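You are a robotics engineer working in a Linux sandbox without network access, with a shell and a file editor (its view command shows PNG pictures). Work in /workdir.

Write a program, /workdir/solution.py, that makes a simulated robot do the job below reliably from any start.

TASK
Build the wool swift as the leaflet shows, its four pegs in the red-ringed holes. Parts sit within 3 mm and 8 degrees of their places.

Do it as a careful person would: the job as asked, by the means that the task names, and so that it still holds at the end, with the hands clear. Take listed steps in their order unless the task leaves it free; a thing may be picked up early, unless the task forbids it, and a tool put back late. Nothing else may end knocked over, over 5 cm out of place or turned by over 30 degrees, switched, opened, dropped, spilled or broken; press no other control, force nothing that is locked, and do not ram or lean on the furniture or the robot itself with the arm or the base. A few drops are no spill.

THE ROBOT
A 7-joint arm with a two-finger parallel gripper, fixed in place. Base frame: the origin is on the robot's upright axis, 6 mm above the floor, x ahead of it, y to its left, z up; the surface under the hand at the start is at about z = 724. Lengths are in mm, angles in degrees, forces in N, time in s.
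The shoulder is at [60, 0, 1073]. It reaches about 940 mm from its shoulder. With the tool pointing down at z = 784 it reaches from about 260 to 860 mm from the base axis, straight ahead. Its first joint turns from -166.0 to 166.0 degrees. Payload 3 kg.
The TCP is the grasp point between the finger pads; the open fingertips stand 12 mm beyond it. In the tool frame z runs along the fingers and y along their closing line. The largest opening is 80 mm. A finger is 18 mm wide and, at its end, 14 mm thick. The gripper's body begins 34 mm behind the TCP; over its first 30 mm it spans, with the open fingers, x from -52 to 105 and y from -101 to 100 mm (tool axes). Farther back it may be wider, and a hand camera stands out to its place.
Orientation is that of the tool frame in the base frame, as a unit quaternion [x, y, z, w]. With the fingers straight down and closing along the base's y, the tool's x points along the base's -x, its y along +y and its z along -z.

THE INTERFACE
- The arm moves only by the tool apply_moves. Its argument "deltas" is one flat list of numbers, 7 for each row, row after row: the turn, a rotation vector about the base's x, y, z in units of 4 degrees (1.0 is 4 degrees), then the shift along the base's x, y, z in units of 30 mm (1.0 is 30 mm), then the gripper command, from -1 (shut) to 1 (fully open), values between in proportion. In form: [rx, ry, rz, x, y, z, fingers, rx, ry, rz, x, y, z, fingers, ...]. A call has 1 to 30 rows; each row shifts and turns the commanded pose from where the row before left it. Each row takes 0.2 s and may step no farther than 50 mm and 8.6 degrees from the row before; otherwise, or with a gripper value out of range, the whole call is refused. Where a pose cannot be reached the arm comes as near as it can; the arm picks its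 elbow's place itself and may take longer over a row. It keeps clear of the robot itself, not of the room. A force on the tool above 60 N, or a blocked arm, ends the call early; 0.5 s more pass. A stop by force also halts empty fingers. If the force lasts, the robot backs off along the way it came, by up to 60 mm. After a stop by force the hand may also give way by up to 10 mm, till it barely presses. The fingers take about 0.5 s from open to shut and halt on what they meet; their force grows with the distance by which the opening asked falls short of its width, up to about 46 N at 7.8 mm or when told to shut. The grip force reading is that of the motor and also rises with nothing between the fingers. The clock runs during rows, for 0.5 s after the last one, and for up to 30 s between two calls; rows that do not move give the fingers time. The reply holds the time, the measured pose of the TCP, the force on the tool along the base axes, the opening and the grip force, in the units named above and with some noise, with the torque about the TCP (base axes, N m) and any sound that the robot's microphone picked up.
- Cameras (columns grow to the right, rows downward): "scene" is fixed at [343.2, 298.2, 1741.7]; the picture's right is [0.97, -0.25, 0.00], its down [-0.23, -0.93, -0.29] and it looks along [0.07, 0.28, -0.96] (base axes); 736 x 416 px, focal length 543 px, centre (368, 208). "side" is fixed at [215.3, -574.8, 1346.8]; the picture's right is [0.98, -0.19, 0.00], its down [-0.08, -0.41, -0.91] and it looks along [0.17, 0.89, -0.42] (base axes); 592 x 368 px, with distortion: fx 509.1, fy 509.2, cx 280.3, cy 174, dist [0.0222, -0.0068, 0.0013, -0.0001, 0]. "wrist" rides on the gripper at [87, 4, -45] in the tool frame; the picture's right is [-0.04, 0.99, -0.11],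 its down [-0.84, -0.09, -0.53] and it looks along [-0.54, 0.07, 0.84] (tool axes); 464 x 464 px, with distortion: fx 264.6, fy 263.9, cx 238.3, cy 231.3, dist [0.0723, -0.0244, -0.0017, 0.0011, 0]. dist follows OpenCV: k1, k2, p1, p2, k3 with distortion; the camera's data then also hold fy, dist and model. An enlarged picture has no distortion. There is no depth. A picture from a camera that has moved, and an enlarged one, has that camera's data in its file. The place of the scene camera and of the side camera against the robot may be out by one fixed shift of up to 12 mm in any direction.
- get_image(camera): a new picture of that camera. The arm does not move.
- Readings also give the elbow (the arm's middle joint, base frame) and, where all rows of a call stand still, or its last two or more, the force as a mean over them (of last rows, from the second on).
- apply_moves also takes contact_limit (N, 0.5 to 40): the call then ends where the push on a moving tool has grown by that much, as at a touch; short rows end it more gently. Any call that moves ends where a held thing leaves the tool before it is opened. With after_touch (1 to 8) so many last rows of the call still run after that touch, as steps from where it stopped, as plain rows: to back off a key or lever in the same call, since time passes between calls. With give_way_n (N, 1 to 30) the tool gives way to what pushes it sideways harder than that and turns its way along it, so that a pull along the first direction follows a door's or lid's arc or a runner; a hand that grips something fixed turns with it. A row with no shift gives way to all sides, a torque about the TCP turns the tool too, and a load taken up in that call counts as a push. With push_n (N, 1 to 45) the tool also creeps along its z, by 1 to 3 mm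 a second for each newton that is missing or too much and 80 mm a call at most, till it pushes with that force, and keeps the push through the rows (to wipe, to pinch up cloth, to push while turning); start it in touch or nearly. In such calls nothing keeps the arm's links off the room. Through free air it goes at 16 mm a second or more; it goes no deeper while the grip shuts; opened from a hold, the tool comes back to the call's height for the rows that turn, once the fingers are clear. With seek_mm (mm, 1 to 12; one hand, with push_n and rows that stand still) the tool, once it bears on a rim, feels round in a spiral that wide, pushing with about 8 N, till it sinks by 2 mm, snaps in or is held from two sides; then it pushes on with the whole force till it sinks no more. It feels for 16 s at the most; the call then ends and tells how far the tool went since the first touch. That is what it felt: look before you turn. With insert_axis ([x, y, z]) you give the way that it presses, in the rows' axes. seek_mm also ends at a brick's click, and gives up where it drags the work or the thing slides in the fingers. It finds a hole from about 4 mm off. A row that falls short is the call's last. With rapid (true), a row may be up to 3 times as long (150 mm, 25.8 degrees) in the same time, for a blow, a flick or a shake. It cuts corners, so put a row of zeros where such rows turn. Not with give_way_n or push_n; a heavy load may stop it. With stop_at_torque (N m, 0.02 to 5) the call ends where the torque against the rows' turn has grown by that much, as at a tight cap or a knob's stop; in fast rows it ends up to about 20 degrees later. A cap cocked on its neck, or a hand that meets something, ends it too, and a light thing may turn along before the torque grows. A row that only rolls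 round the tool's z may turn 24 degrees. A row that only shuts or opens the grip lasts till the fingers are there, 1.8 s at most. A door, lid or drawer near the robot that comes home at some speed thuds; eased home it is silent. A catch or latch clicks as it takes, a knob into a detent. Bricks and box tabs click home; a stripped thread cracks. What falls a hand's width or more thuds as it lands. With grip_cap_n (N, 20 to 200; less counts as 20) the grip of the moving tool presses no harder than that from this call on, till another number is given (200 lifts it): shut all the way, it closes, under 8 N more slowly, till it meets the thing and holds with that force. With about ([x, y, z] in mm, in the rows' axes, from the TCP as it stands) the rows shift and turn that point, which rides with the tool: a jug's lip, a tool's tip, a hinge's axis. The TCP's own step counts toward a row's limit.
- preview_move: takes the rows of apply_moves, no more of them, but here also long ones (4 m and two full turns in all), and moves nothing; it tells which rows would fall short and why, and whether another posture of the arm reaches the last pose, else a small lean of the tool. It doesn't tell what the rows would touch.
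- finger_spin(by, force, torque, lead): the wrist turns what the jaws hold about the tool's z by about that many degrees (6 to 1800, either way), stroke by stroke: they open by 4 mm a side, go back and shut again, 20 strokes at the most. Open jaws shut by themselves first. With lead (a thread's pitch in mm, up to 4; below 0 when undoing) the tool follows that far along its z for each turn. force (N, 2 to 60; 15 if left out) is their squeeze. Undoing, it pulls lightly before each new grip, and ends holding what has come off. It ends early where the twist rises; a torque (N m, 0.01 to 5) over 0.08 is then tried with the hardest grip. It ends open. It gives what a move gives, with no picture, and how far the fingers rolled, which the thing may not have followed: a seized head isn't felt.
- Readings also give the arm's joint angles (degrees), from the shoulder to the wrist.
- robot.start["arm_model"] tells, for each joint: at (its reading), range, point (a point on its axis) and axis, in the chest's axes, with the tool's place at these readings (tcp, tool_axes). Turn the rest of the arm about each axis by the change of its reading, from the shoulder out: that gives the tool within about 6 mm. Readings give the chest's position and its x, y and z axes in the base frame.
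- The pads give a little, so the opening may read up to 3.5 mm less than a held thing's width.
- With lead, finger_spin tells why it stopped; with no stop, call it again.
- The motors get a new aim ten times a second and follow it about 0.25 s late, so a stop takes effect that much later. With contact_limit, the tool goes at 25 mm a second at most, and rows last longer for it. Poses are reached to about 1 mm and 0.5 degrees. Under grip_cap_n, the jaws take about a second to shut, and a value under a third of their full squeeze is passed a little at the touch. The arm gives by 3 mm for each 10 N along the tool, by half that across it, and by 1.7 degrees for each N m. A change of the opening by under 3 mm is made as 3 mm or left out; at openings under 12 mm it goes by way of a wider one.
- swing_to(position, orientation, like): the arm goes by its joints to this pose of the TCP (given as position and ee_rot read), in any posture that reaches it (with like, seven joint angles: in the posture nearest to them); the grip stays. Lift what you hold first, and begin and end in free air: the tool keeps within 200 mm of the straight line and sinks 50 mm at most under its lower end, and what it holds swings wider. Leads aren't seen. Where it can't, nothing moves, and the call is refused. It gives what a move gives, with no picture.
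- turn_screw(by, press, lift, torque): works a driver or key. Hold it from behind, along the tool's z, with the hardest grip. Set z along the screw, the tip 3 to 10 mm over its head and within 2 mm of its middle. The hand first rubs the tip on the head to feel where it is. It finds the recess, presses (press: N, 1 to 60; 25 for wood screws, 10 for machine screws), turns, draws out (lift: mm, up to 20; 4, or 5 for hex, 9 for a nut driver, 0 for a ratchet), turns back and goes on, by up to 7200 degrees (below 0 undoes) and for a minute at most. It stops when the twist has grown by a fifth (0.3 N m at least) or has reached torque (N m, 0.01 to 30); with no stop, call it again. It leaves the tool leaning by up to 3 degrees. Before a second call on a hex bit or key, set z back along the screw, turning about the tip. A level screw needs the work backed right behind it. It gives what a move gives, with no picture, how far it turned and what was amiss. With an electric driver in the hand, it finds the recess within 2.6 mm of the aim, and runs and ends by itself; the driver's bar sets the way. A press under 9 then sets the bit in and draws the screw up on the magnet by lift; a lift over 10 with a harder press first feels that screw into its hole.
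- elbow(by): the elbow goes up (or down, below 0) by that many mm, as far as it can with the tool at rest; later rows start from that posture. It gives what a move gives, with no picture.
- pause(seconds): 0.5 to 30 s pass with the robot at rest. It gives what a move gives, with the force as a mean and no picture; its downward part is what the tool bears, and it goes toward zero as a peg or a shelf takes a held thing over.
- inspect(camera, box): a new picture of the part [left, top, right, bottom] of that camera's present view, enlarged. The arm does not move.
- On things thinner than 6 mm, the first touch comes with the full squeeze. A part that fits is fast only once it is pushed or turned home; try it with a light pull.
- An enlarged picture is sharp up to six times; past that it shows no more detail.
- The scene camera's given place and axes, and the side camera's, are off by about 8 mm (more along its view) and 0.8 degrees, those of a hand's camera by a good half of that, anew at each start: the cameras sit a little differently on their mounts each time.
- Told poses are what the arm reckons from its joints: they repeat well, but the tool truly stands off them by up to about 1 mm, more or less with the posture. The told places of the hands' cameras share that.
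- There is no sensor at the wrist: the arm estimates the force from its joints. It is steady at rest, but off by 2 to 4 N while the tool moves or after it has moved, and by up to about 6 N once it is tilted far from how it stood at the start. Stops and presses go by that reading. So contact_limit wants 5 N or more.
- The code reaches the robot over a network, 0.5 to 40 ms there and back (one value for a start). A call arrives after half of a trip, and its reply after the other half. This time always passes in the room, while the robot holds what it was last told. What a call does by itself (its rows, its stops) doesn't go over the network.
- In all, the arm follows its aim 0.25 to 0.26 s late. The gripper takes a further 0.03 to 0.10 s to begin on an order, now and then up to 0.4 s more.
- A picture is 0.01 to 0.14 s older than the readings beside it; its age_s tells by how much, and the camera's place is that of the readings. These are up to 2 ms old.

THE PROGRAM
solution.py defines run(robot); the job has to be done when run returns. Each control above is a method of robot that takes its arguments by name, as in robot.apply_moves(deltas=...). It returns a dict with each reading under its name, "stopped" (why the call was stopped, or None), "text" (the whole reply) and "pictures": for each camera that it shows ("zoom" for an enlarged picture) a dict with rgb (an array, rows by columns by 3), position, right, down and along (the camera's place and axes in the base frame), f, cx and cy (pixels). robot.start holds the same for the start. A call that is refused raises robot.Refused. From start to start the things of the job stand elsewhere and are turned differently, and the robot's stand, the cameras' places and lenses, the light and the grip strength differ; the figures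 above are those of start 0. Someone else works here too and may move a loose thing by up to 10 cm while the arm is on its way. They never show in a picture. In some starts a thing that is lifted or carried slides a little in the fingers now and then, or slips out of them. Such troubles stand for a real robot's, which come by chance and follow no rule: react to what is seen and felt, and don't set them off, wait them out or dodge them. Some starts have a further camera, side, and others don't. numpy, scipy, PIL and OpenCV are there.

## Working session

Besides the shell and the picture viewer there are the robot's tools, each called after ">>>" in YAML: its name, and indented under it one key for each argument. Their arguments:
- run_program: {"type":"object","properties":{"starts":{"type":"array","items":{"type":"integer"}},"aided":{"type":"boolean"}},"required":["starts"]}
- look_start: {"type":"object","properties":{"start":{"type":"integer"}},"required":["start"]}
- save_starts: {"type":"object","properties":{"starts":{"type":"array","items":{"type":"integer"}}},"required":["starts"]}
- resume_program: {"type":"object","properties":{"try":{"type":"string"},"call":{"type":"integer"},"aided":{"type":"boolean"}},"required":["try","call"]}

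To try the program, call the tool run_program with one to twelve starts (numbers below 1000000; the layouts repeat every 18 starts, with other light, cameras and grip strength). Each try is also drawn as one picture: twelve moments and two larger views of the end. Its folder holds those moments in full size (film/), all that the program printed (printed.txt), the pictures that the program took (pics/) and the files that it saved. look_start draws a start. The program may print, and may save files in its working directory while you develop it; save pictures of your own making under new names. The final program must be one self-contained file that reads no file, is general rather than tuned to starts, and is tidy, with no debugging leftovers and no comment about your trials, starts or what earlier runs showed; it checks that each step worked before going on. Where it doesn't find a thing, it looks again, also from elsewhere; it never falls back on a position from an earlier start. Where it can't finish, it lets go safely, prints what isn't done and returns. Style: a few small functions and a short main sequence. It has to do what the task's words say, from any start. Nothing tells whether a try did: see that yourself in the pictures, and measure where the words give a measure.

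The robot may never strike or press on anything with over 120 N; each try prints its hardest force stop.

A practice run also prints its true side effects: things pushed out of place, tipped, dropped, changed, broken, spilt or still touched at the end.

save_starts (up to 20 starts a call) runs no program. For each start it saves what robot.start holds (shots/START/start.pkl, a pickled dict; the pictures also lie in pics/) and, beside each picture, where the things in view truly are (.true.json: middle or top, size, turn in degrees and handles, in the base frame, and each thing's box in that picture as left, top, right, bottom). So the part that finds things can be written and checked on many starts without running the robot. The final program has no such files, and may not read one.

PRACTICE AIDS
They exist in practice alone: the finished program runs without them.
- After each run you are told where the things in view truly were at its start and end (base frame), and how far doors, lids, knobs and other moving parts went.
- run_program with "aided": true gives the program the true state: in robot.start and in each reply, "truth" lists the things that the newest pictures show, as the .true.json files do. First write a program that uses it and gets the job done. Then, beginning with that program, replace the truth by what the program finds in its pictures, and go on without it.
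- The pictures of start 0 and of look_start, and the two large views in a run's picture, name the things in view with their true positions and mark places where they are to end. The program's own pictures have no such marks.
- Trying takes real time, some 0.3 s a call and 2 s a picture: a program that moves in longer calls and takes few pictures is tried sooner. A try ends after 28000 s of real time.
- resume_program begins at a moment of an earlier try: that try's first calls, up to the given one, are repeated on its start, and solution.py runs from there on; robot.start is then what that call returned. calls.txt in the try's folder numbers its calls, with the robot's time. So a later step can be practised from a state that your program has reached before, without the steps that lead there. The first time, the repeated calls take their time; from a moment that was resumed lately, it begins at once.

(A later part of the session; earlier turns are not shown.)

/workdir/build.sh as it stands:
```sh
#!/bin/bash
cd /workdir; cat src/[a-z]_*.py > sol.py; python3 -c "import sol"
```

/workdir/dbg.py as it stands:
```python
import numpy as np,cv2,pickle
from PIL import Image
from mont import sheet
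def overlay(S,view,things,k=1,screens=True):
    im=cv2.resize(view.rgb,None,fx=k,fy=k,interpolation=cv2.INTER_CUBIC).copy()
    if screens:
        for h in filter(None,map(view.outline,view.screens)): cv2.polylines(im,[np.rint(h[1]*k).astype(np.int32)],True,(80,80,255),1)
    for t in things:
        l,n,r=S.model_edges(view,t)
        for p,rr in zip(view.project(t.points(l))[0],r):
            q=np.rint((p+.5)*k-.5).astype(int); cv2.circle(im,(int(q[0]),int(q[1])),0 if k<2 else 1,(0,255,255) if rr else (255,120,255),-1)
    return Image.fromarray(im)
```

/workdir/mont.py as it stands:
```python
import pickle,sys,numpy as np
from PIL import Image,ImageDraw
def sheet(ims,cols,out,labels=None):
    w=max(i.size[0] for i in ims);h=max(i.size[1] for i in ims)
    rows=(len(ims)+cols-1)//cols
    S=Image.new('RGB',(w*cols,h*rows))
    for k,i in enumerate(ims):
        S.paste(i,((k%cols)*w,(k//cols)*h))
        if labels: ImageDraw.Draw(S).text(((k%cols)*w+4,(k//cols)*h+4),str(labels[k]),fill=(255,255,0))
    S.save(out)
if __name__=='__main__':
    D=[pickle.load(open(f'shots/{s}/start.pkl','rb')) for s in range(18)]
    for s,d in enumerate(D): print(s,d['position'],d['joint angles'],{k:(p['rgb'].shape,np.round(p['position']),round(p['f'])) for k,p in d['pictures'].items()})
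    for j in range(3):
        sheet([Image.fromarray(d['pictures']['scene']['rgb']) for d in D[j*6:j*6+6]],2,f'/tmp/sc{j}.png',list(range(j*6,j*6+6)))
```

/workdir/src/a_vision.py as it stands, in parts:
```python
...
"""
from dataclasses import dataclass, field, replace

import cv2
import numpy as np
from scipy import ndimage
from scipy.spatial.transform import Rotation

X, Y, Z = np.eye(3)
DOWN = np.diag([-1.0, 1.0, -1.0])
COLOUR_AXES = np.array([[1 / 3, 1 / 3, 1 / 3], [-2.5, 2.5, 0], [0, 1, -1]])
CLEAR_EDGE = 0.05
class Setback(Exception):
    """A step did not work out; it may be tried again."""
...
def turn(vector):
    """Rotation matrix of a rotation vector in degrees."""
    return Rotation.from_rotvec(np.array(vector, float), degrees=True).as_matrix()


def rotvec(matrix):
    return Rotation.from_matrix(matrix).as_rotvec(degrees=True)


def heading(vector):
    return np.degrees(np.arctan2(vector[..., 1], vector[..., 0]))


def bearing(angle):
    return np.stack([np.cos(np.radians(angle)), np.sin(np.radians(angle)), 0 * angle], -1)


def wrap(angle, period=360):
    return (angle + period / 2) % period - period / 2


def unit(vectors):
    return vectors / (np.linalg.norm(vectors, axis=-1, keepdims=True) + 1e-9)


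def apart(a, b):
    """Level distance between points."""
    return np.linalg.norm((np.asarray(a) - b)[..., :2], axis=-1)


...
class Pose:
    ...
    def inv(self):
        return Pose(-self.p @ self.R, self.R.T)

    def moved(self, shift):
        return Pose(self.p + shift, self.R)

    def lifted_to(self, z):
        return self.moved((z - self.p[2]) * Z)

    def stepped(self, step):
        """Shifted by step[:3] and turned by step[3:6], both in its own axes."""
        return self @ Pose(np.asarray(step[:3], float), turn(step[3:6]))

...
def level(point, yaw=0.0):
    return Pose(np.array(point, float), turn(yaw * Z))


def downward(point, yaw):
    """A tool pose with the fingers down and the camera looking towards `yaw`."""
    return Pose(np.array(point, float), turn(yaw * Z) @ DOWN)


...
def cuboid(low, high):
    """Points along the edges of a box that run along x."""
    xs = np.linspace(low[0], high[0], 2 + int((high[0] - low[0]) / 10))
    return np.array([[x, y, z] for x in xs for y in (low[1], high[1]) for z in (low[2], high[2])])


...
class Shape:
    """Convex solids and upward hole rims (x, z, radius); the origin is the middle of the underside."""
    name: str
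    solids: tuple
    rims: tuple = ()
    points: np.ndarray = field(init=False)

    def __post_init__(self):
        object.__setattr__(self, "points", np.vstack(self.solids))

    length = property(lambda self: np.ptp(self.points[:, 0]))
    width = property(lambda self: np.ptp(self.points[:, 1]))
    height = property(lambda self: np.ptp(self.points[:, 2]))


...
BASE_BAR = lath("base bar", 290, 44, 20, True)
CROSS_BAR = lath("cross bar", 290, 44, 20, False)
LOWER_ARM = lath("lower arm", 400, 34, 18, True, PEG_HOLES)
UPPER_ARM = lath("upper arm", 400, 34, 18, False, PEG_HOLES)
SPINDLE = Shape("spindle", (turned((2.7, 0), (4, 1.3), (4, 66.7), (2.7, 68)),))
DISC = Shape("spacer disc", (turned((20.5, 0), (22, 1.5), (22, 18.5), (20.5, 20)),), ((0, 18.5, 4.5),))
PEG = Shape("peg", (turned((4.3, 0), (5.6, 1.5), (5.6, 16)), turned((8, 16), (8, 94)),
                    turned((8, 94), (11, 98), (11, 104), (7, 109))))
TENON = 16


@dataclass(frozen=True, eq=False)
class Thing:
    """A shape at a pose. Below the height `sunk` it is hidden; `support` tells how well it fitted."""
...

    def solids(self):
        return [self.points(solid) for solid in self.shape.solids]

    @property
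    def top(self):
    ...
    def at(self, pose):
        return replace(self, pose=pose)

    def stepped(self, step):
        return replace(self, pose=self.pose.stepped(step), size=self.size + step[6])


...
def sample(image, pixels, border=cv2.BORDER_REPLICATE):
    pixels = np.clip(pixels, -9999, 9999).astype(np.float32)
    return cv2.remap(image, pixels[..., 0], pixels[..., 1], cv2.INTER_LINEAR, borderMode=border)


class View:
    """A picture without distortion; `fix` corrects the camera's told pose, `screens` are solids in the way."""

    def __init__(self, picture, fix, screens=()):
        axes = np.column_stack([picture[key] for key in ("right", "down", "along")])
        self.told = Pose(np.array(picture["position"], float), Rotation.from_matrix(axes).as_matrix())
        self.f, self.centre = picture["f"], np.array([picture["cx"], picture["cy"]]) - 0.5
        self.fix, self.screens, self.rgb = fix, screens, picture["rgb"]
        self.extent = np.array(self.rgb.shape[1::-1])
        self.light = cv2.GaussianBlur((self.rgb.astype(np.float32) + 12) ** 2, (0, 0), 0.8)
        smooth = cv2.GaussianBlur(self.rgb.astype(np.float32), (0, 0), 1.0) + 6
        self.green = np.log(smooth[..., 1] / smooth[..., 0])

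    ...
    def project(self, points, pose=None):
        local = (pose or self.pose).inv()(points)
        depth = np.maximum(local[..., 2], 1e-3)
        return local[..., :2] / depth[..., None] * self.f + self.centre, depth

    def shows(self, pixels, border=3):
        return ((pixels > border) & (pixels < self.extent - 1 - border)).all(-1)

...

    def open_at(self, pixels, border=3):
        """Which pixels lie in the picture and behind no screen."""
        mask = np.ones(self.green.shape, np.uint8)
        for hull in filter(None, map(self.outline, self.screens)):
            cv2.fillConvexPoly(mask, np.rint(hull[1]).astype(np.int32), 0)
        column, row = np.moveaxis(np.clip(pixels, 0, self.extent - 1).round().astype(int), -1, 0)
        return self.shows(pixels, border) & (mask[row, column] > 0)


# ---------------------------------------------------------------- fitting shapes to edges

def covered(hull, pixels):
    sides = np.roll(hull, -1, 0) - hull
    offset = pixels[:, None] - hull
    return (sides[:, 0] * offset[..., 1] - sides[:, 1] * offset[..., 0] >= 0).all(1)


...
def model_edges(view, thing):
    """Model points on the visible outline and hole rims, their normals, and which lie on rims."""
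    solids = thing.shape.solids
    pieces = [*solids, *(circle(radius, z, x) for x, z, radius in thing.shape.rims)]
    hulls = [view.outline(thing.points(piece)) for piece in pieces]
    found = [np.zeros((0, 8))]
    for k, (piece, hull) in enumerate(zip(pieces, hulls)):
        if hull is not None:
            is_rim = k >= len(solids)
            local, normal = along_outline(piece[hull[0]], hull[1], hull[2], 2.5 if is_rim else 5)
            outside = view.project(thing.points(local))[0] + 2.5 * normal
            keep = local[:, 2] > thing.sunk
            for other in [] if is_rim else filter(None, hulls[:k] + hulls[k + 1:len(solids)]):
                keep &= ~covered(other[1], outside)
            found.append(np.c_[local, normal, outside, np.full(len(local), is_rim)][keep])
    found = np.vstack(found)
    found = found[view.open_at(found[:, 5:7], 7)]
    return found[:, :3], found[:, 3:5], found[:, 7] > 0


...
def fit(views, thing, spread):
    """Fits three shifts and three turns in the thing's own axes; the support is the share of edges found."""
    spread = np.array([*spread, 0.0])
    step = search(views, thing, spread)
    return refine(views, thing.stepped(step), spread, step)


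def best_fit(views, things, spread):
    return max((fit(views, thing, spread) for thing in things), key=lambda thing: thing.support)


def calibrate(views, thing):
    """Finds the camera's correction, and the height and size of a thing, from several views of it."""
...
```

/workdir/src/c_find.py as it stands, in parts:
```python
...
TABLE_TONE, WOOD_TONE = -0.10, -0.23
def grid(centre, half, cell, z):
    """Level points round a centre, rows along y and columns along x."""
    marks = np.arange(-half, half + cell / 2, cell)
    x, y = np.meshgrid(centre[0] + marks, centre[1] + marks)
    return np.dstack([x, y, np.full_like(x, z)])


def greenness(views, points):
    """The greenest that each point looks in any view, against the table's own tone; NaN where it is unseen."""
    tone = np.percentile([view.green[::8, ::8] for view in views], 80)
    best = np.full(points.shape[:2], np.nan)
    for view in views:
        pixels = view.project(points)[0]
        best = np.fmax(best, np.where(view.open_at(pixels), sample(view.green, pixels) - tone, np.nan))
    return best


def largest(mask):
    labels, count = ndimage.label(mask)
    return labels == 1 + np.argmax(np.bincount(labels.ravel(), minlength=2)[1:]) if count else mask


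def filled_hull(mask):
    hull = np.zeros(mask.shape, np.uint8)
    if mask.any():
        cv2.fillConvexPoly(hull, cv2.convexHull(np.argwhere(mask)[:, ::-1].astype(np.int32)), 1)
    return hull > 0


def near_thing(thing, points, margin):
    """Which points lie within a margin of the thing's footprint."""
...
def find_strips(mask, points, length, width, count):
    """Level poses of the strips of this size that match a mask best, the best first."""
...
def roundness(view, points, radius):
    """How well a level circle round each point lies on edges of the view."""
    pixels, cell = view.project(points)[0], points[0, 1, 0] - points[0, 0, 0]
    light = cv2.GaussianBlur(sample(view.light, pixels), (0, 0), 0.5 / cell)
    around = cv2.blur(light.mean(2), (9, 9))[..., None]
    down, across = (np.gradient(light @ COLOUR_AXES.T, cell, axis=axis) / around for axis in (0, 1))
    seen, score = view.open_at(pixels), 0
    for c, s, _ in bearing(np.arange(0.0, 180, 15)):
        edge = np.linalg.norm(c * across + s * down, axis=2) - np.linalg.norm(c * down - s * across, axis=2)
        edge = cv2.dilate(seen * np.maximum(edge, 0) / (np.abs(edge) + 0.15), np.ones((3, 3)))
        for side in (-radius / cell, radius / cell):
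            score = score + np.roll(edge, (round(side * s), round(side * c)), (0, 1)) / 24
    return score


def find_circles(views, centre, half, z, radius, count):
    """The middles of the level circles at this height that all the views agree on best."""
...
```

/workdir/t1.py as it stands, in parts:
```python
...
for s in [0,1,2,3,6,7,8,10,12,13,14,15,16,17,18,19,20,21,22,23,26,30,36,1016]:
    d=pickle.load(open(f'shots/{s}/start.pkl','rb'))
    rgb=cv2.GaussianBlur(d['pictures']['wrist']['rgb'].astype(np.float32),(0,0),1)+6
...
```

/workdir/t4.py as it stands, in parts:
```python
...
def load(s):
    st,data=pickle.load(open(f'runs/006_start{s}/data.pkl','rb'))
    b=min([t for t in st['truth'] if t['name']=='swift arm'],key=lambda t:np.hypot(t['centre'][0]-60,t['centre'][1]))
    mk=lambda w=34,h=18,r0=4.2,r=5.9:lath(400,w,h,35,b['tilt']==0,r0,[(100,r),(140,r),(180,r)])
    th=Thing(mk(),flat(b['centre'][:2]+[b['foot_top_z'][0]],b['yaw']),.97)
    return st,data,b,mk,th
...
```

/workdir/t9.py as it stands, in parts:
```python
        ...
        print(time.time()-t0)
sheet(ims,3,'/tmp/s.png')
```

View /tmp/sc0.png

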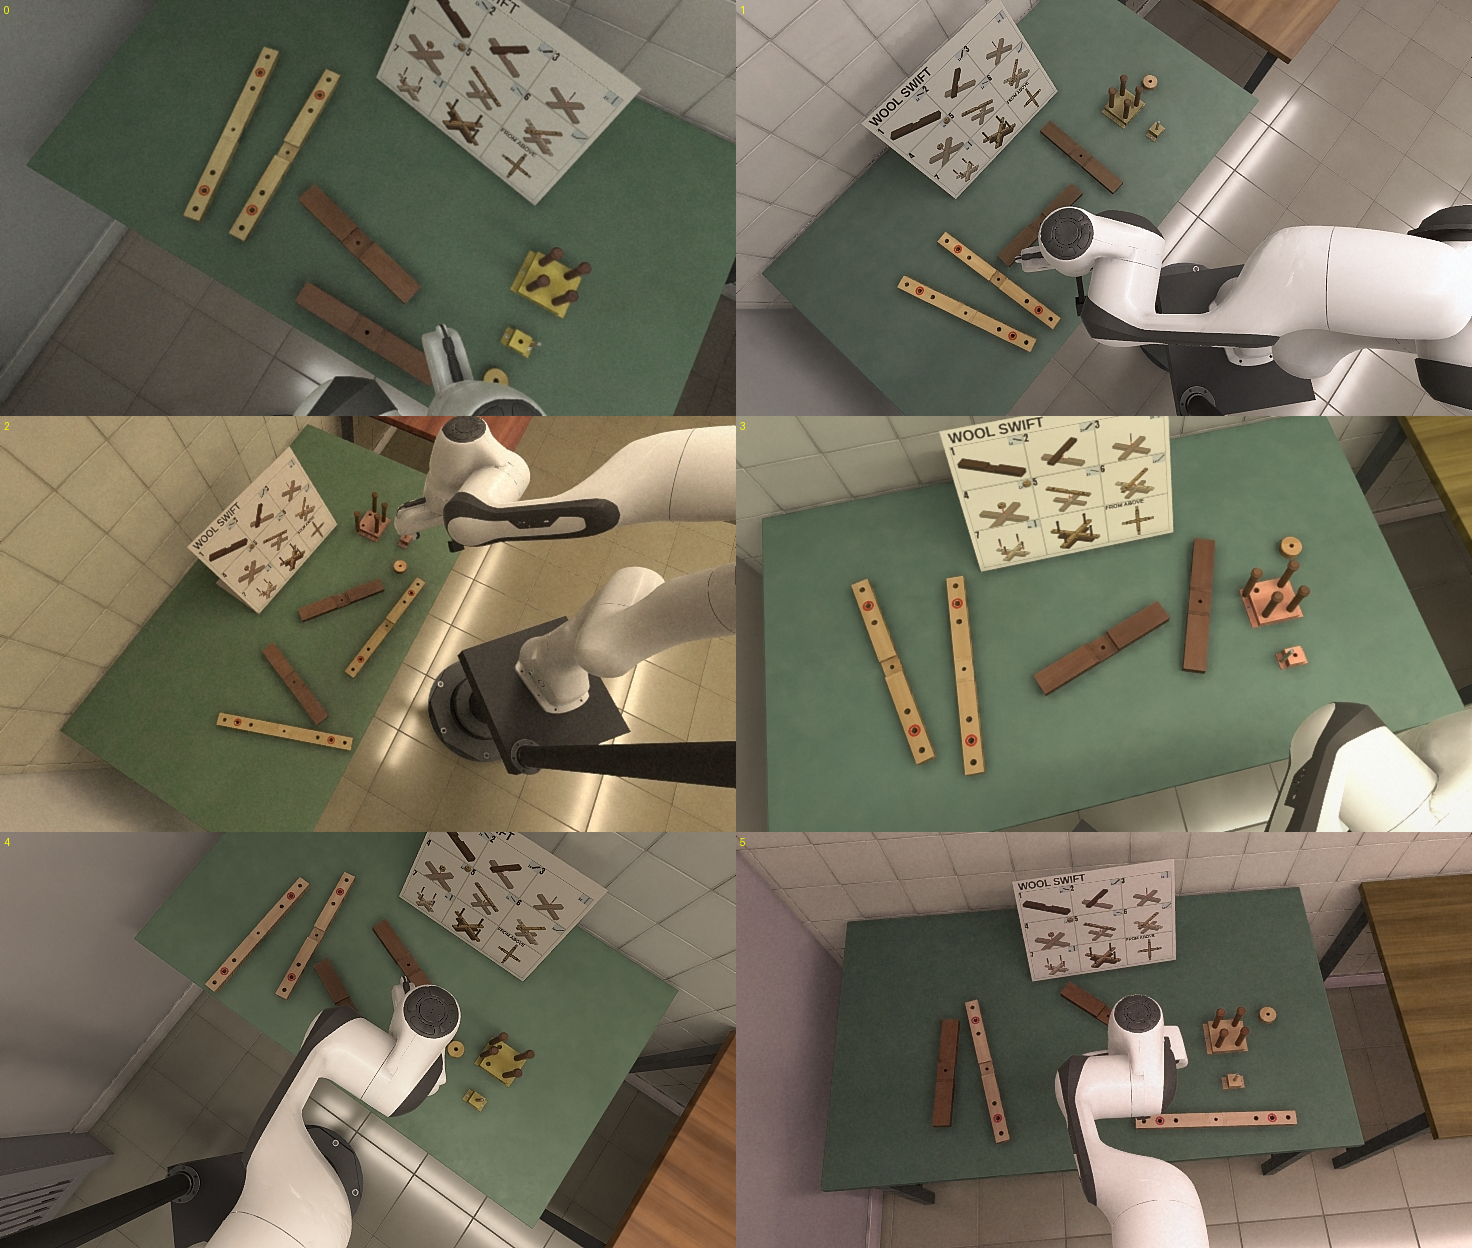

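View /tmp/sc1.png

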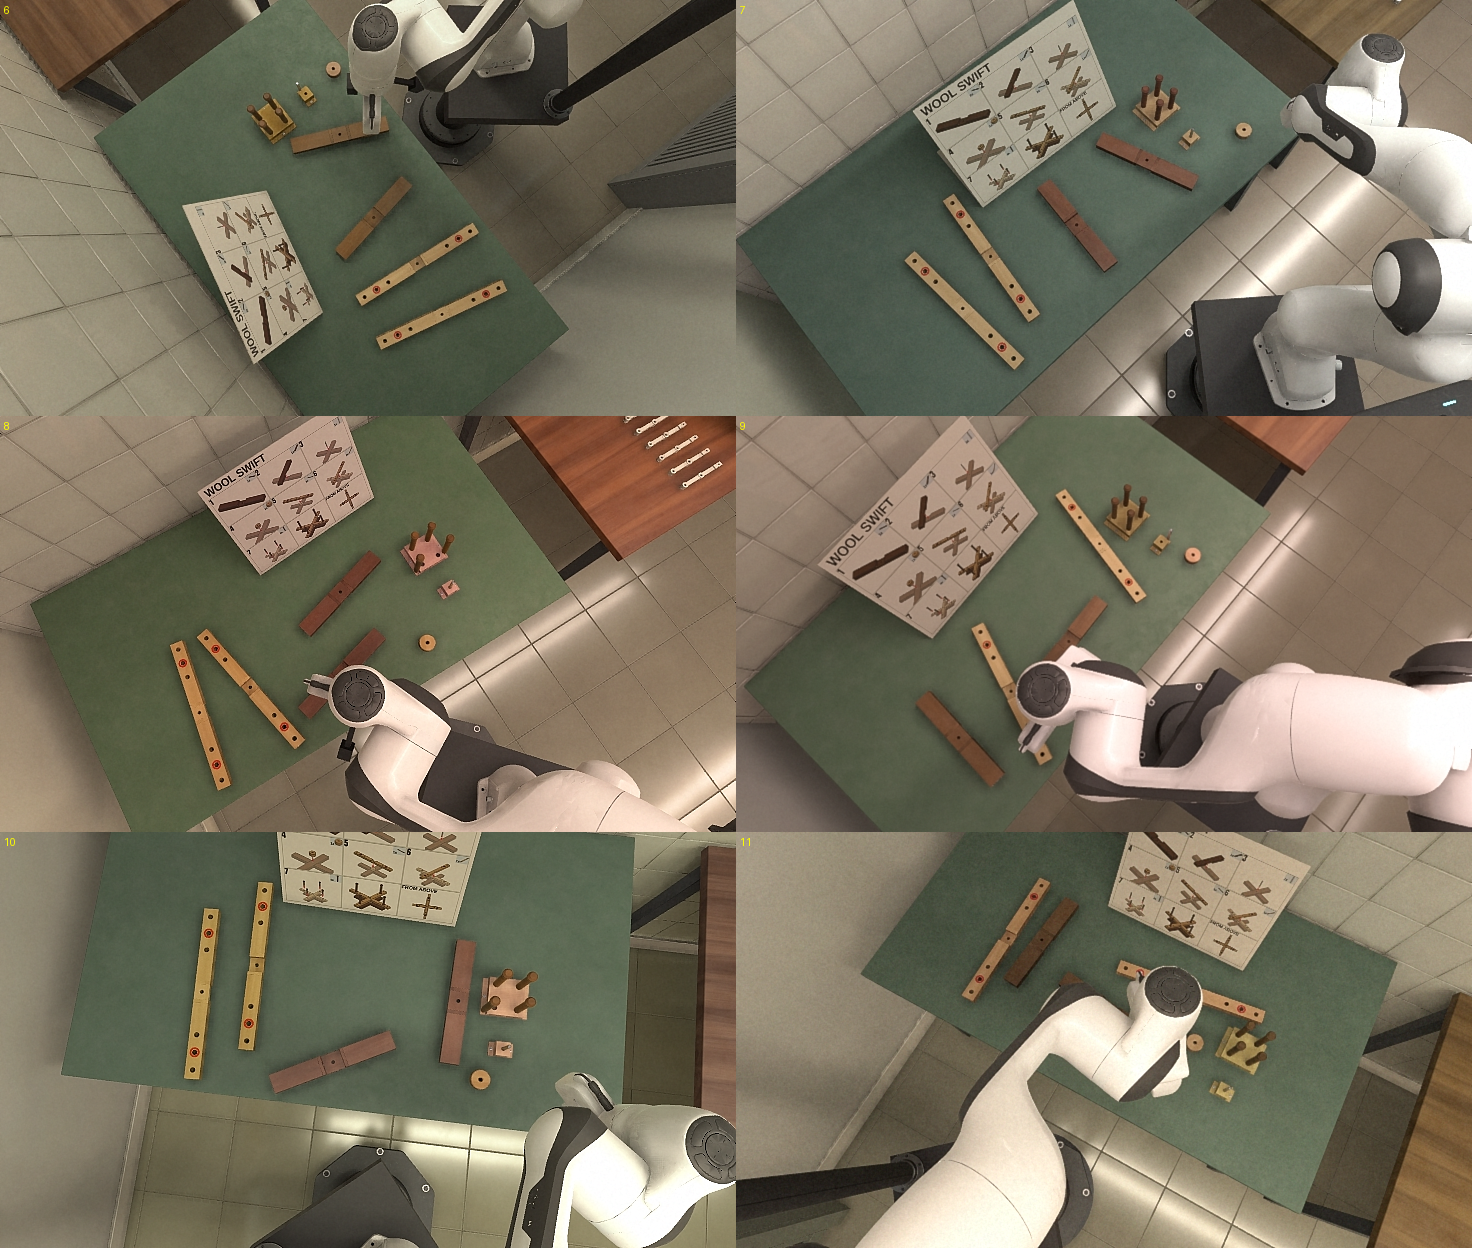

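View /tmp/sc2.png

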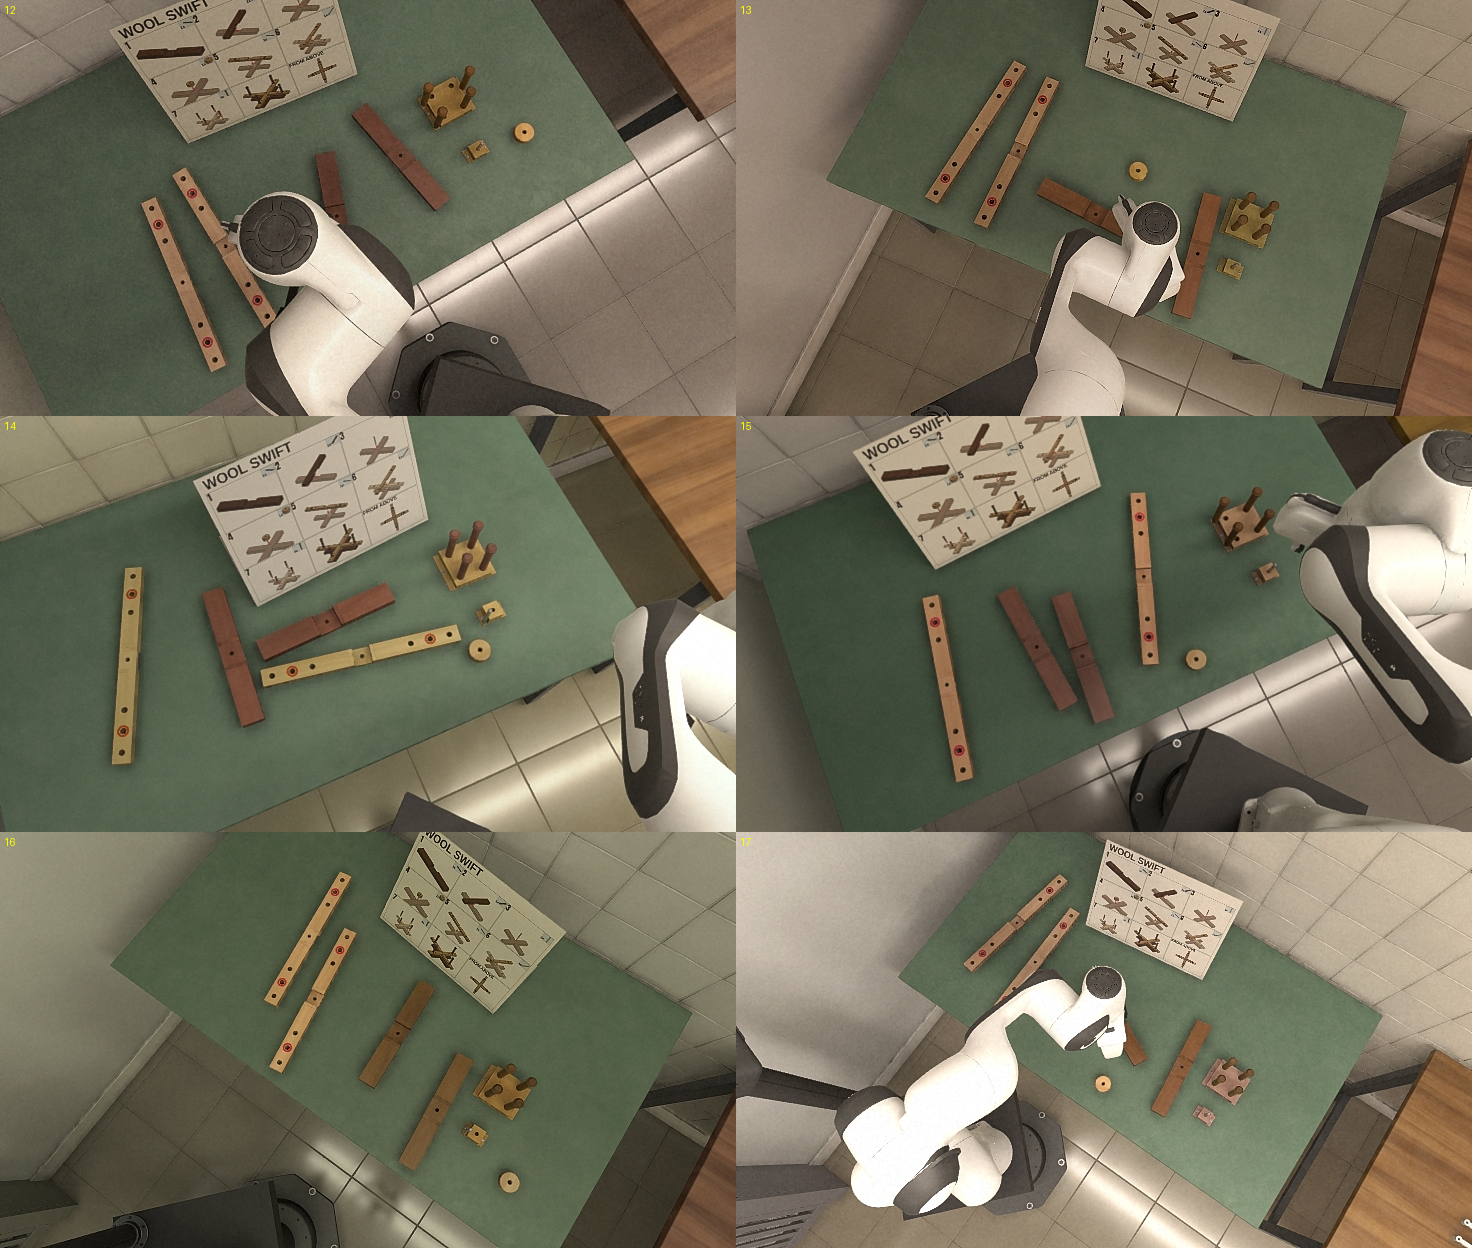

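```bash
cd /workdir && python3 - <<'EOF'
import re
p='src/a_vision.py'; s=open(p).read()
# boxes on shapes, 3-D occlusion instead of 2-D screens
s=s.replace('''    points: np.ndarray = field(init=False)

    def __post_init__(self):
        object.__setattr__(self, "points", np.vstack(self.solids))

''','''
    points = cached_property(lambda self: np.vstack(self.solids))
    boxes = cached_property(lambda self: np.array([[solid.min(0), solid.max(0)] for solid in self.solids]))
''')
s=s.replace("from dataclasses import dataclass, field, replace\n","from dataclasses import dataclass, replace\nfrom functools import cached_property, lru_cache\nfrom itertools import product\n")
s=s.replace("from scipy import ndimage\n","from scipy import ndimage\nfrom scipy.spatial import cKDTree\n")
s=s.replace('''    def solids(self):
        return [self.points(solid) for solid in self.shape.solids]

''','''    def corners(self):
        """The eight corners of each solid's box."""
        return self.points(np.where(CORNERS, self.shape.boxes[:, 1:], self.shape.boxes[:, :1]))

    def hides(self, eye, points):
        """Which points lie inside or behind this thing, seen from the eye."""
        eye, points = self.pose.inv()(eye), self.pose.inv()(points)
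        hidden = np.zeros(points.shape[:-1], bool)
        for box in self.shape.boxes * self.size + [[-1], [1]]:
            reach = (box - eye) / (points - eye + 1e-9)[..., None, :]
            enter, leave = reach.min(-2).max(-1), reach.max(-2).min(-1)
            hidden |= (enter < np.minimum(leave, 1)) & (enter > 0)
        return hidden

''')
s=s.replace('COLOUR_AXES =','CORNERS = np.array(list(product((False, True), repeat=3)))\nCOLOUR_AXES =')
a=s.index("    def open_at(self"); b=s.index("# ---------------------------------------------------------------- fitting")
s=s[:a]+'''    def sees(self, points, border=3):
        """Which points lie in the picture and behind no screen."""
        seen, eye = self.shows(self.project(points)[0], border), self.pose.p
        for screen in self.screens:
            seen[seen] = ~screen.hides(eye, points[seen])
        return seen


'''+s[b:]
s=s.replace("`screens` are solids in the way","`screens` are things in the way")
s=s.replace("found = [np.zeros((0, 8))]","found = [np.zeros((0, 6))]")
s=s.replace("found.append(np.c_[local, normal, outside, np.full(len(local), is_rim)][keep])","found.append(np.c_[local, normal, np.full(len(local), is_rim)][keep])")
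s=s.replace("found = found[view.open_at(found[:, 5:7], 7)]\n    return found[:, :3], found[:, 3:5], found[:, 7] > 0","found = found[view.sees(thing.points(found[:, :3]), 7)]\n    return found[:, :3], found[:, 3:5], found[:, 5] > 0")
s=s.replace('TENON = 16\n','TENON = 16\nARMS, BARS = (LOWER_ARM, UPPER_ARM), (BASE_BAR, CROSS_BAR)\nLATHS = ARMS + BARS\nPARTS = (BASE_BAR, CROSS_BAR, SPINDLE, DISC, LOWER_ARM, UPPER_ARM, PEG, PEG, PEG, PEG)\n')
open(p,'w').write(s)
p='src/c_find.py'; s=open(p).read()
s=s.replace('''        pixels = view.project(points)[0]
        best = np.fmax(best, np.where(view.open_at(pixels), sample(view.green, pixels) - tone, np.nan))''','''        best = np.fmax(best, np.where(view.sees(points), sample(view.green, view.project(points)[0]) - tone, np.nan))''')
s=s.replace("seen, score = view.open_at(pixels), 0","seen, score = view.sees(points), 0")
a=s.index("def largest"); b=s.index("def filled_hull")
s=s[:a]+'''def patches(mask, least):
    """The connected patches of a mask that have at least so many cells, the largest first."""
    labels = ndimage.label(mask)[0]
    areas = np.bincount(labels.ravel())
    return [labels == label for label in np.argsort(-areas) if label and areas[label] >= least]


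'''+s[b:]
open(p,'w').write(s)
EOF
cat > src/b_hand.py <<'EOF'


# ---------------------------------------------------------------- the hand

BODY = (cuboid((-52, -101, -64), (105, 101, -34)), cuboid((-70, -105, -250), (125, 105, -64)))
PALM = (cuboid((-35, -101, -100), (33, 101, -33)),)


@lru_cache(maxsize=None)
def gripper(opening, whole=True):
    """The fingers, which thicken away from their tips, with the whole body or only the palm behind them."""
    finger = [cuboid((-half, opening / 2, z0), (half, opening / 2 + thick, z1))
              for half, thick, z0, z1 in ((9.5, 15, -8, 12), (11, 27, -34, -8))]
    return Shape("gripper", (*finger, *(solid * [1, -1, 1] for solid in finger), *(BODY if whole else PALM)))


class Hand:
    """The arm, its gripper and its camera. `held` is the held thing, in the tool frame."""

    def __init__(self, robot):
        self.robot, self.fix, self.opening, self.held = robot, np.zeros(6), 80.0, None
        self.note(robot.start)
        self.lens = View(robot.start["pictures"]["wrist"], np.zeros(6))
        self.mount = self.pose.inv() @ self.lens.told
        self.shoulder = np.add(robot.start["chest position"], robot.start["arm_model"]["point"][0])

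    def note(self, reply):
        self.pose = Pose(np.array(reply["position"], float), Rotation.from_quat(reply["ee_rot"]).as_matrix())
        self.width, self.force, self.stopped = reply["width"], np.array(reply["force"]), reply["stopped"]

    def bulk(self, pose, whole=True):
        """The gripper and what it holds, with the tool at this pose."""
        held = [self.held.at(pose @ self.held.pose)] if self.held else []
        return [Thing(gripper(round(self.width), whole), pose, 1.0), *held]

    def azimuth(self, point):
        return heading(point - self.shoulder)

    def twist(self, pose):
        """The tool's turn against the arm's plane, counted through the wrist's range, and its lean."""
        x, y, z, w = Rotation.from_matrix(pose.R @ DOWN).as_quat()
        yaw = 2 * np.degrees(np.arctan2(z, w))
        return wrap(yaw - self.azimuth(pose.p) - 45) + 45, rotvec(pose.R @ DOWN @ turn(-yaw * Z))

    def slack(self, pose):
        """How far a pose lies inside what the arm reaches with ease: outwards, inwards and in the wrist's turn."""
        flange = pose(-207 * Z) - self.shoulder
        out = np.hypot(flange[0], flange[1])
        return np.array([706 - np.hypot(out - 88, flange[2]), out - 250, 154 - abs(self.twist(pose)[0] - 45)])

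    def path(self, start, goal, step):
        """Poses along a straight line to the goal, turning the way that the wrist can go."""
        (twist0, lean0), (twist1, lean1) = self.twist(start), self.twist(goal)
        yaw0 = twist0 + self.azimuth(start.p)
        spin = twist1 - twist0 + wrap(self.azimuth(goal.p) - self.azimuth(start.p))
        count = 1 + int(max(np.linalg.norm(goal.p - start.p) / step, (abs(spin) + np.linalg.norm(lean1 - lean0)) / 7.5))
        return [Pose(start.p + t * (goal.p - start.p), turn(lean0 + t * (lean1 - lean0)) @ turn((yaw0 + t * spin) * Z) @ DOWN)
                for t in np.linspace(0, 1, count + 1)]

    def send(self, rows, **options):
        deltas = [float(value) for row in rows for value in (*row, self.opening / 40 - 1)]
        self.note(self.robot.apply_moves(deltas=deltas, **options))
        if self.held and self.width < 3:
            name, self.held = self.held.shape.name, None
            raise Setback(f"the {name} slipped out of the fingers")

    def push(self, goal, step, **options):
        """Goes straight to the goal, or as far as the call gets."""
        poses = self.path(self.pose, goal, step)
        rows = [np.r_[rotvec(b.R @ a.R.T) / 4, (b.p - a.p) / 30] for a, b in zip(poses, poses[1:])] + [np.zeros(6)]
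        for first in range(0, len(rows), 30):
            self.send(rows[first:first + 30], **options)
            if self.stopped:
                break

    def is_at(self, goal, within):
        return np.linalg.norm(goal.p - self.pose.p) < within and np.linalg.norm(rotvec(goal.R @ self.pose.R.T)) < within

    def move(self, goal, step=40, **options):
        if not self.is_at(goal, 0.3):
            self.push(goal, step, **options)
        if not self.is_at(goal, 4):
            raise Setback(f"the arm did not get to {goal.p.round()} ({self.stopped})")

    def settle(self, goal, tip):
        """Small corrections, till the given tool point stands within a fraction of a millimetre."""
        self.move(goal, 15)
        for _ in range(5):
            miss = goal(tip) - self.pose(tip)
            if np.hypot(*miss[:2]) < 0.3 and abs(miss[2]) < 1:
                break
            self.push(self.pose.moved(0.7 * miss), 15)

    def grip(self, opening):
        if opening != self.opening:
            self.opening = float(opening)
            self.send([np.zeros(6)] * 2)

    def box_round(self, points, margin):
        """The square of the camera's picture that shows these points."""
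        pixels, depth = self.lens.project(points, (self.pose @ self.mount).stepped(self.fix))
        pixels = np.clip(pixels, 0, self.lens.extent)
        pad = margin * self.lens.f / max(depth.mean(), 30)
        half = np.clip(np.ptp(pixels, axis=0).max() / 2 + pad, min(self.lens.extent) / 10, min(self.lens.extent) / 2)
        middle = np.clip((pixels.min(0) + pixels.max(0)) / 2, half, self.lens.extent - half)
        return [*(middle - half), *(middle + half)]

    def look(self, points=None, margin=15, screens=()):
        """A picture, enlarged on the points. The fingers, the held thing and the screens count as in the way."""
        box = [0, 0, *self.lens.extent] if points is None else self.box_round(np.atleast_2d(points), margin)
        view = View(self.robot.inspect(camera="wrist", box=[float(side) for side in box])["pictures"]["zoom"], self.fix)
        view.screens = [*self.bulk(view.told @ self.mount.inv(), whole=False), *screens]
        return view
EOF
cat > src/d_bench.py <<'EOF'


# ---------------------------------------------------------------- the bench

def tops_of(things):
    """Points spread over things, to keep clear of."""
    return np.vstack([np.zeros((0, 3)), *(thing.points(thing.shape.points * scale)
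                                          for thing in things for scale in (1, [1, 0.33, 1]))])


def gaps(tool, things, tops):
    """For each box of these things that ride on the tool: its gap to the tops when it is lowered into place."""
    frame = level(tool.p, heading(tool.R[:, 1])).inv()
    local = frame(tops[apart(tops, tool.p) < 380])
    corners = frame(np.vstack([thing.corners() for thing in things]))
    low, high = corners.min(1)[:, None], corners.max(1)[:, None] + 9999 * Z
    return np.maximum(low - local, local - high).max(2).min(1, initial=99)


class Bench:
    """What is known of the table: its height and edge, fixed things, and the loose and the built parts."""

    def __init__(self, hand):
        self.hand, self.z, self.size = hand, 728.0, 0.97
        self.loose, self.built, self.calibrated = [], [], False
        self.fixed = self.edge = self.area = np.zeros((0, 3))

    def others(self, *without):
        return [thing for thing in self.loose + self.built if thing not in without]

    def tops(self, *without):
        return np.vstack([self.fixed, tops_of(self.others(*without))])

    def missing(self):
        shapes = list(PARTS)
        for thing in self.others():
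            shapes.remove(thing.shape)
        return shapes

    def update(self, old, new):
        for things in (self.loose, self.built):
            things[:] = [new if thing is old else thing for thing in things]
        return new

    def gap(self, poses, tops):
        return min(gaps(pose, self.hand.bulk(pose), tops).min() for pose in poses)

    def stand(self, pose):
        """The nearest pose to this one that is within reach and clear of everything."""
        tops = self.tops()
        for _ in range(80):
            outwards, inwards, _ = self.hand.slack(pose)
            if min(outwards, inwards) < 0:
                pose = pose.moved(np.sign(outwards - inwards) * 8 * bearing(self.hand.azimuth(pose.p)))
            elif self.gap([pose], tops) < 15:
                pose = pose.moved(8 * Z)
            else:
                break
        return pose

    def travel(self, goal):
        """Goes to the goal by the lowest way that clears everything: up, across and down."""
        hand, tops = self.hand, self.tops()
        enough = min(20, self.gap([hand.pose, goal], tops) - 2)
        for z in min(hand.pose.p[2], goal.p[2]) + np.arange(0.0, 500, 15):
            start, end = (pose.lifted_to(max(z, pose.p[2])) for pose in (hand.pose, goal))
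            way = hand.path(start, end, 12)
            short = apart(start.p, end.p) < 15 and len(way) < 5
            if self.gap(way, tops) > (enough if short or z == min(start.p[2], end.p[2]) == goal.p[2] else 20):
                break
        for pose in (start, end, goal):
            hand.move(pose, 25 if hand.held else 40)

    def look(self, thing, local=None, margin=15):
        """A picture of a thing, or of the given points of it, that takes account of what stands in front."""
        return self.hand.look(thing.points(local), margin, self.others(thing))

    def look_from(self, point, stands, half):
        """Pictures of a point's surroundings, each with the point at (turn, place in the tool frame, lean)."""
        views = []
        for spin, place, lean in stands:
            pose = downward(point, self.hand.azimuth(point) + spin).stepped([0, 0, 0, 0, lean, 0])
            self.travel(self.stand(pose.stepped([*-np.array(place), 0, 0, 0])))
            views.append(self.hand.look(point, half))
        return views


# ---------------------------------------------------------------- taking stock

CALIBRATION = ((0, (0, 0, 200), 0), (-80, (0, 0, 120), 0), (0, (0, 80, 120), 0), (0, (0, -80, 120), 0),
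               (0, (80, 0, 120), 0), (0, (0, 0, 120), 20), (0, (0, 0, 120), -20), (90, (0, 0, 120), 0),
               (90, (40, 0, 60), 0), (170, (0, 0, 120), 0), (170, (60, 0, 120), 0))
ROUND_ABOUT = ((-60, (20, 0, 160), 0), (0, (20, 0, 160), 0), (60, (20, 0, 160), 0))
ROUND_PARTS = {PEG: (4, 101, 11, 19), SPINDLE: (4, 67, 4, 22), DISC: (0, 19, 21.5, -1)}
FOUND = 0.55


def survey(bench, shift=0.0):
    """Wide pictures from high over the table, which the scene camera points out."""
    hand = bench.hand
    points = grid(hand.shoulder, 850, 10, bench.z)
    green = greenness([View(hand.robot.start["pictures"]["scene"], np.zeros(6))], points) > TABLE_TONE
    table = np.any(patches(ndimage.binary_opening(green, iterations=2), 150), 0)
    angles = hand.azimuth(points[table & (apart(points, hand.shoulder) < 850)])
    angles = np.linspace(angles.min() + 15, angles.max() - 15, 4) + shift
    hand.grip(80)
    hand.move(bench.stand(hand.pose.lifted_to(max(hand.pose.p[2], bench.z + 330))))
    views = []
    for angle in angles if hand.azimuth(hand.pose.p) < angles.mean() else angles[::-1]:
        hand.move(downward(hand.shoulder + 520 * bearing(angle), angle).lifted_to(bench.z + 470))
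        views.append(hand.look())
    return views


class Chart:
    """The table from above: which cells belong to it, which are covered, and which look like wood."""

    def __init__(self, bench, views):
        self.points = grid(bench.hand.shoulder, 1100, 4, bench.z + 8)
        green = greenness(views, self.points)
        self.table = filled_hull(np.any(patches(ndimage.binary_opening(green > TABLE_TONE, iterations=3), 2500), 0))
        inner = ndimage.binary_erosion(self.table, iterations=3)
        self.covered, self.wood = inner & (green < TABLE_TONE), inner & (green < WOOD_TONE)

    def beside(self, things, margin=10):
        return ~np.any([near_thing(thing, self.points, margin) for thing in things] or [self.table & False], 0)

    def blobs(self, things):
        """The covered patches that these things do not account for, as points, the largest first."""
        return [self.points[patch] for patch in patches(self.covered & self.beside(things), 14)]


def leaflet_tops(blob, shoulder):
    """The leaflet stands like a tent: it slopes up and back from its straight front edge."""
    frames = [level(blob[0], heading(blob.mean(0) - shoulder) + angle) for angle in np.arange(-50.0, 50)]
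    depths = [frame.inv()(blob)[:, 0] for frame in frames]
    best = np.argmax([np.sum(depth < np.percentile(depth, 0.5) + 10) for depth in depths])
    front = np.percentile(depths[best], 0.5) - 3
    sides = frames[best].inv()(blob[depths[best] < front + 30])[:, 1]
    return frames[best]([(front + back, side, min(1.2 * back, 290)) for back in np.arange(0, 330, 8)
                         for side in np.linspace(sides.min() - 3, sides.max() + 3, 36)])


def chart_fixed(bench, chart):
    """Notes the table's edge, walls that may stand round it, the leaflet, and whatever else is no known part."""
    shoulder, blobs = bench.hand.shoulder, chart.blobs(bench.others())
    rim = chart.table & ~ndimage.binary_erosion(chart.table)
    bench.area, bench.edge = chart.points[::5, ::5][chart.table[::5, ::5]], chart.points[rim][::2]
    behind = bench.edge + 40 * unit((bench.edge - shoulder) * [1, 1, 0])
    walls = bench.edge[cKDTree(bench.area).query(behind)[0] > 18]
    height = 115 if {PEG, SPINDLE} & set(bench.missing()) else 18
    bench.fixed = np.vstack([walls[apart(walls, shoulder) > 650] + 600 * Z, *(
        leaflet_tops(blob, shoulder) if len(blob) > 2000 else blob[::3] + height * Z for blob in blobs)])


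def calibrate_on(bench, arm):
    """Measures the camera's mounting, the table's height and the parts' size on one end of an arm."""
    ends = arm.points([[side * 140, 0, arm.shape.height] for side in (-1, 1)])
    views = bench.look_from(min(ends, key=lambda end: abs(apart(end, bench.hand.shoulder) - 540)), CALIBRATION, 90)
    arm = calibrate(views, best_fit(views[:1], [replace(arm, shape=shape) for shape in ARMS], [10, 10, 10, 0, 0, 2]))
    if arm.support < 0.7:
        bench.hand.fix[:] = 0
        raise Setback("the camera could not be measured on an arm")
    bench.z, bench.size, bench.calibrated = arm.pose.p[2], arm.size, True


def rough_laths(bench, chart):
    """Strips of wood in the chart that may be the missing arms and bars."""
    found = []
    for kind in (ARMS, BARS):
        wood, shape = chart.wood & chart.beside(bench.others() + found), kind[0]
        count = sum(shape in kind for shape in bench.missing())
        poses = find_strips(wood, chart.points, shape.length * bench.size, shape.width * bench.size + 3, count)
        found += [Thing(shape, pose.lifted_to(bench.z), bench.size) for pose in poses]
    return found


def find_laths(bench, chart):
    """Looks closely at each strip of wood to see which lath it is and just where it lies."""
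    for strip in sorted(rough_laths(bench, chart), key=lambda strip: -bench.hand.azimuth(strip.pose.p)):
        across = wrap(strip.pose.yaw + 90 - bench.hand.azimuth(strip.pose.p), 180)
        views = bench.look_from(strip.top, ((across, (50, 0, 150), 0), (across / 2, (0, 0, 260), 0)), 170)
        kinds = [replace(strip, shape=shape) for shape in LATHS if shape in bench.missing()]
        lath_ = best_fit(views, kinds, [8, 5, 0.5, 0, 0, 2])
        if lath_.support > FOUND:
            bench.loose.append(lath_)


def find_round_parts(bench, chart):
    """Looks from three sides at each patch that is left, for the disc, the spindle and the pegs."""
    for blob in [blob for blob in chart.blobs(bench.others()) if len(blob) < 2000][:8]:
        middle = (blob.min(0) + blob.max(0)) / 2
        if not set(bench.missing()) & set(ROUND_PARTS):
            break
        views = bench.look_from(middle + 40 * Z, ROUND_ABOUT, 90)
        for shape, (foot, height, radius, sunk) in ROUND_PARTS.items():
            count = bench.missing().count(shape)
            for top in find_circles(views, middle, 80, bench.z + foot + height * bench.size, radius * bench.size, count and count + 3):
                part = fit(views, Thing(shape, level(top).lifted_to(bench.z + foot), bench.size, sunk), [1.5, 1.5, 1.5, 0, 0, 0])
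                new = all(apart(part.pose.p, other.pose.p) > 15 for other in bench.others())
                if part.support > FOUND and new and shape in bench.missing():
                    bench.loose.append(part)


def take_stock(bench, shift=0.0):
    """Surveys the table and finds the parts whose places are not known."""
    views = survey(bench, shift)
    if not bench.calibrated:
        chart = Chart(bench, views)
        strips = rough_laths(bench, chart)
        arms = [strip for strip in strips if strip.shape in ARMS]
        if not arms:
            raise Setback("no arm is in sight")
        bench.loose = strips
        try:
            chart_fixed(bench, chart)
            calibrate_on(bench, min(arms, key=lambda arm: apart(arm.pose.p, bench.hand.shoulder)))
        finally:
            bench.loose = []
    chart = Chart(bench, views)
    bench.loose = [thing for thing in bench.loose if chart.covered[near_thing(thing, chart.points, 0)].mean() > 0.7]
    chart_fixed(bench, chart)
    find_laths(bench, chart)
    chart_fixed(bench, chart)
    find_round_parts(bench, chart)
    chart_fixed(bench, chart)
EOF
./build.sh; cat > t10.py <<'EOF'
import sol as S,time,glob
from sol import *
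from dbg import *
ims=[];lab=[]
for s in sorted(int(x.split('/')[1]) for x in glob.glob('shots/*')):
    st=pickle.load(open(f'shots/{s}/start.pkl','rb')); sh=np.array([60,0,1073.])
    points = grid(sh, 850, 10, 728.)
    g=greenness([View(st["pictures"]["scene"], np.zeros(6))], points); green=g > TABLE_TONE
    table = np.any(patches(ndimage.binary_opening(green, iterations=2), 150), 0)
    a=heading((points-sh)[table & (apart(points, sh) < 850)]); print(s,a.min().round(),a.max().round(),np.ptp(a).round(), heading(np.array(st['position'])-sh).round(), round(st['position'][2]))
    ims.append(Image.fromarray((np.dstack([table*255,green*255,np.isfinite(g)*100])).astype(np.uint8)[::-1])); lab.append(s)
sheet(ims,8,'/tmp/s.png',lab)
EOF
python3 t10.py
```

```text
0 8.0 106.0 98.0 31.0 1044
1 -16.0 105.0 121.0 70.0 1036
2 7.0 105.0 98.0 37.0 1037
3 -18.0 112.0 131.0 -11.0 1010
4 -7.0 108.0 115.0 47.0 1010
5 -64.0 58.0 122.0 -8.0 1060
6 -13.0 105.0 118.0 36.0 1000
7 -13.0 100.0 113.0 -8.0 993
8 -1.0 113.0 114.0 76.0 1007
9 -156.0 55.0 211.0 25.0 1003
10 4.0 115.0 110.0 14.0 1032
11 -166.0 180.0 346.0 38.0 1028
12 -7.0 103.0 110.0 65.0 1082
13 -13.0 104.0 117.0 39.0 985
14 -5.0 106.0 111.0 -7.0 1072
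15 8.0 116.0 108.0 29.0 1072
16 -7.0 104.0 112.0 -11.0 1088
17 -178.0 180.0 358.0 31.0 1031
18 -4.0 101.0 105.0 33.0 994
19 -45.0 108.0 153.0 42.0 975
20 -7.0 107.0 114.0 72.0 1035
21 -179.0 180.0 359.0 35.0 1073
22 -2.0 107.0 109.0 69.0 969
23 -63.0 58.0 121.0 8.0 1082
26 -1.0 115.0 116.0 62.0 1022
30 8.0 111.0 103.0 25.0 979
36 3.0 100.0 97.0 25.0 973
54 -5.0 104.0 109.0 52.0 1038
1008 7.0 99.0 92.0 34.0 1039
1016 -5.0 135.0 140.0 74.0 1058
```

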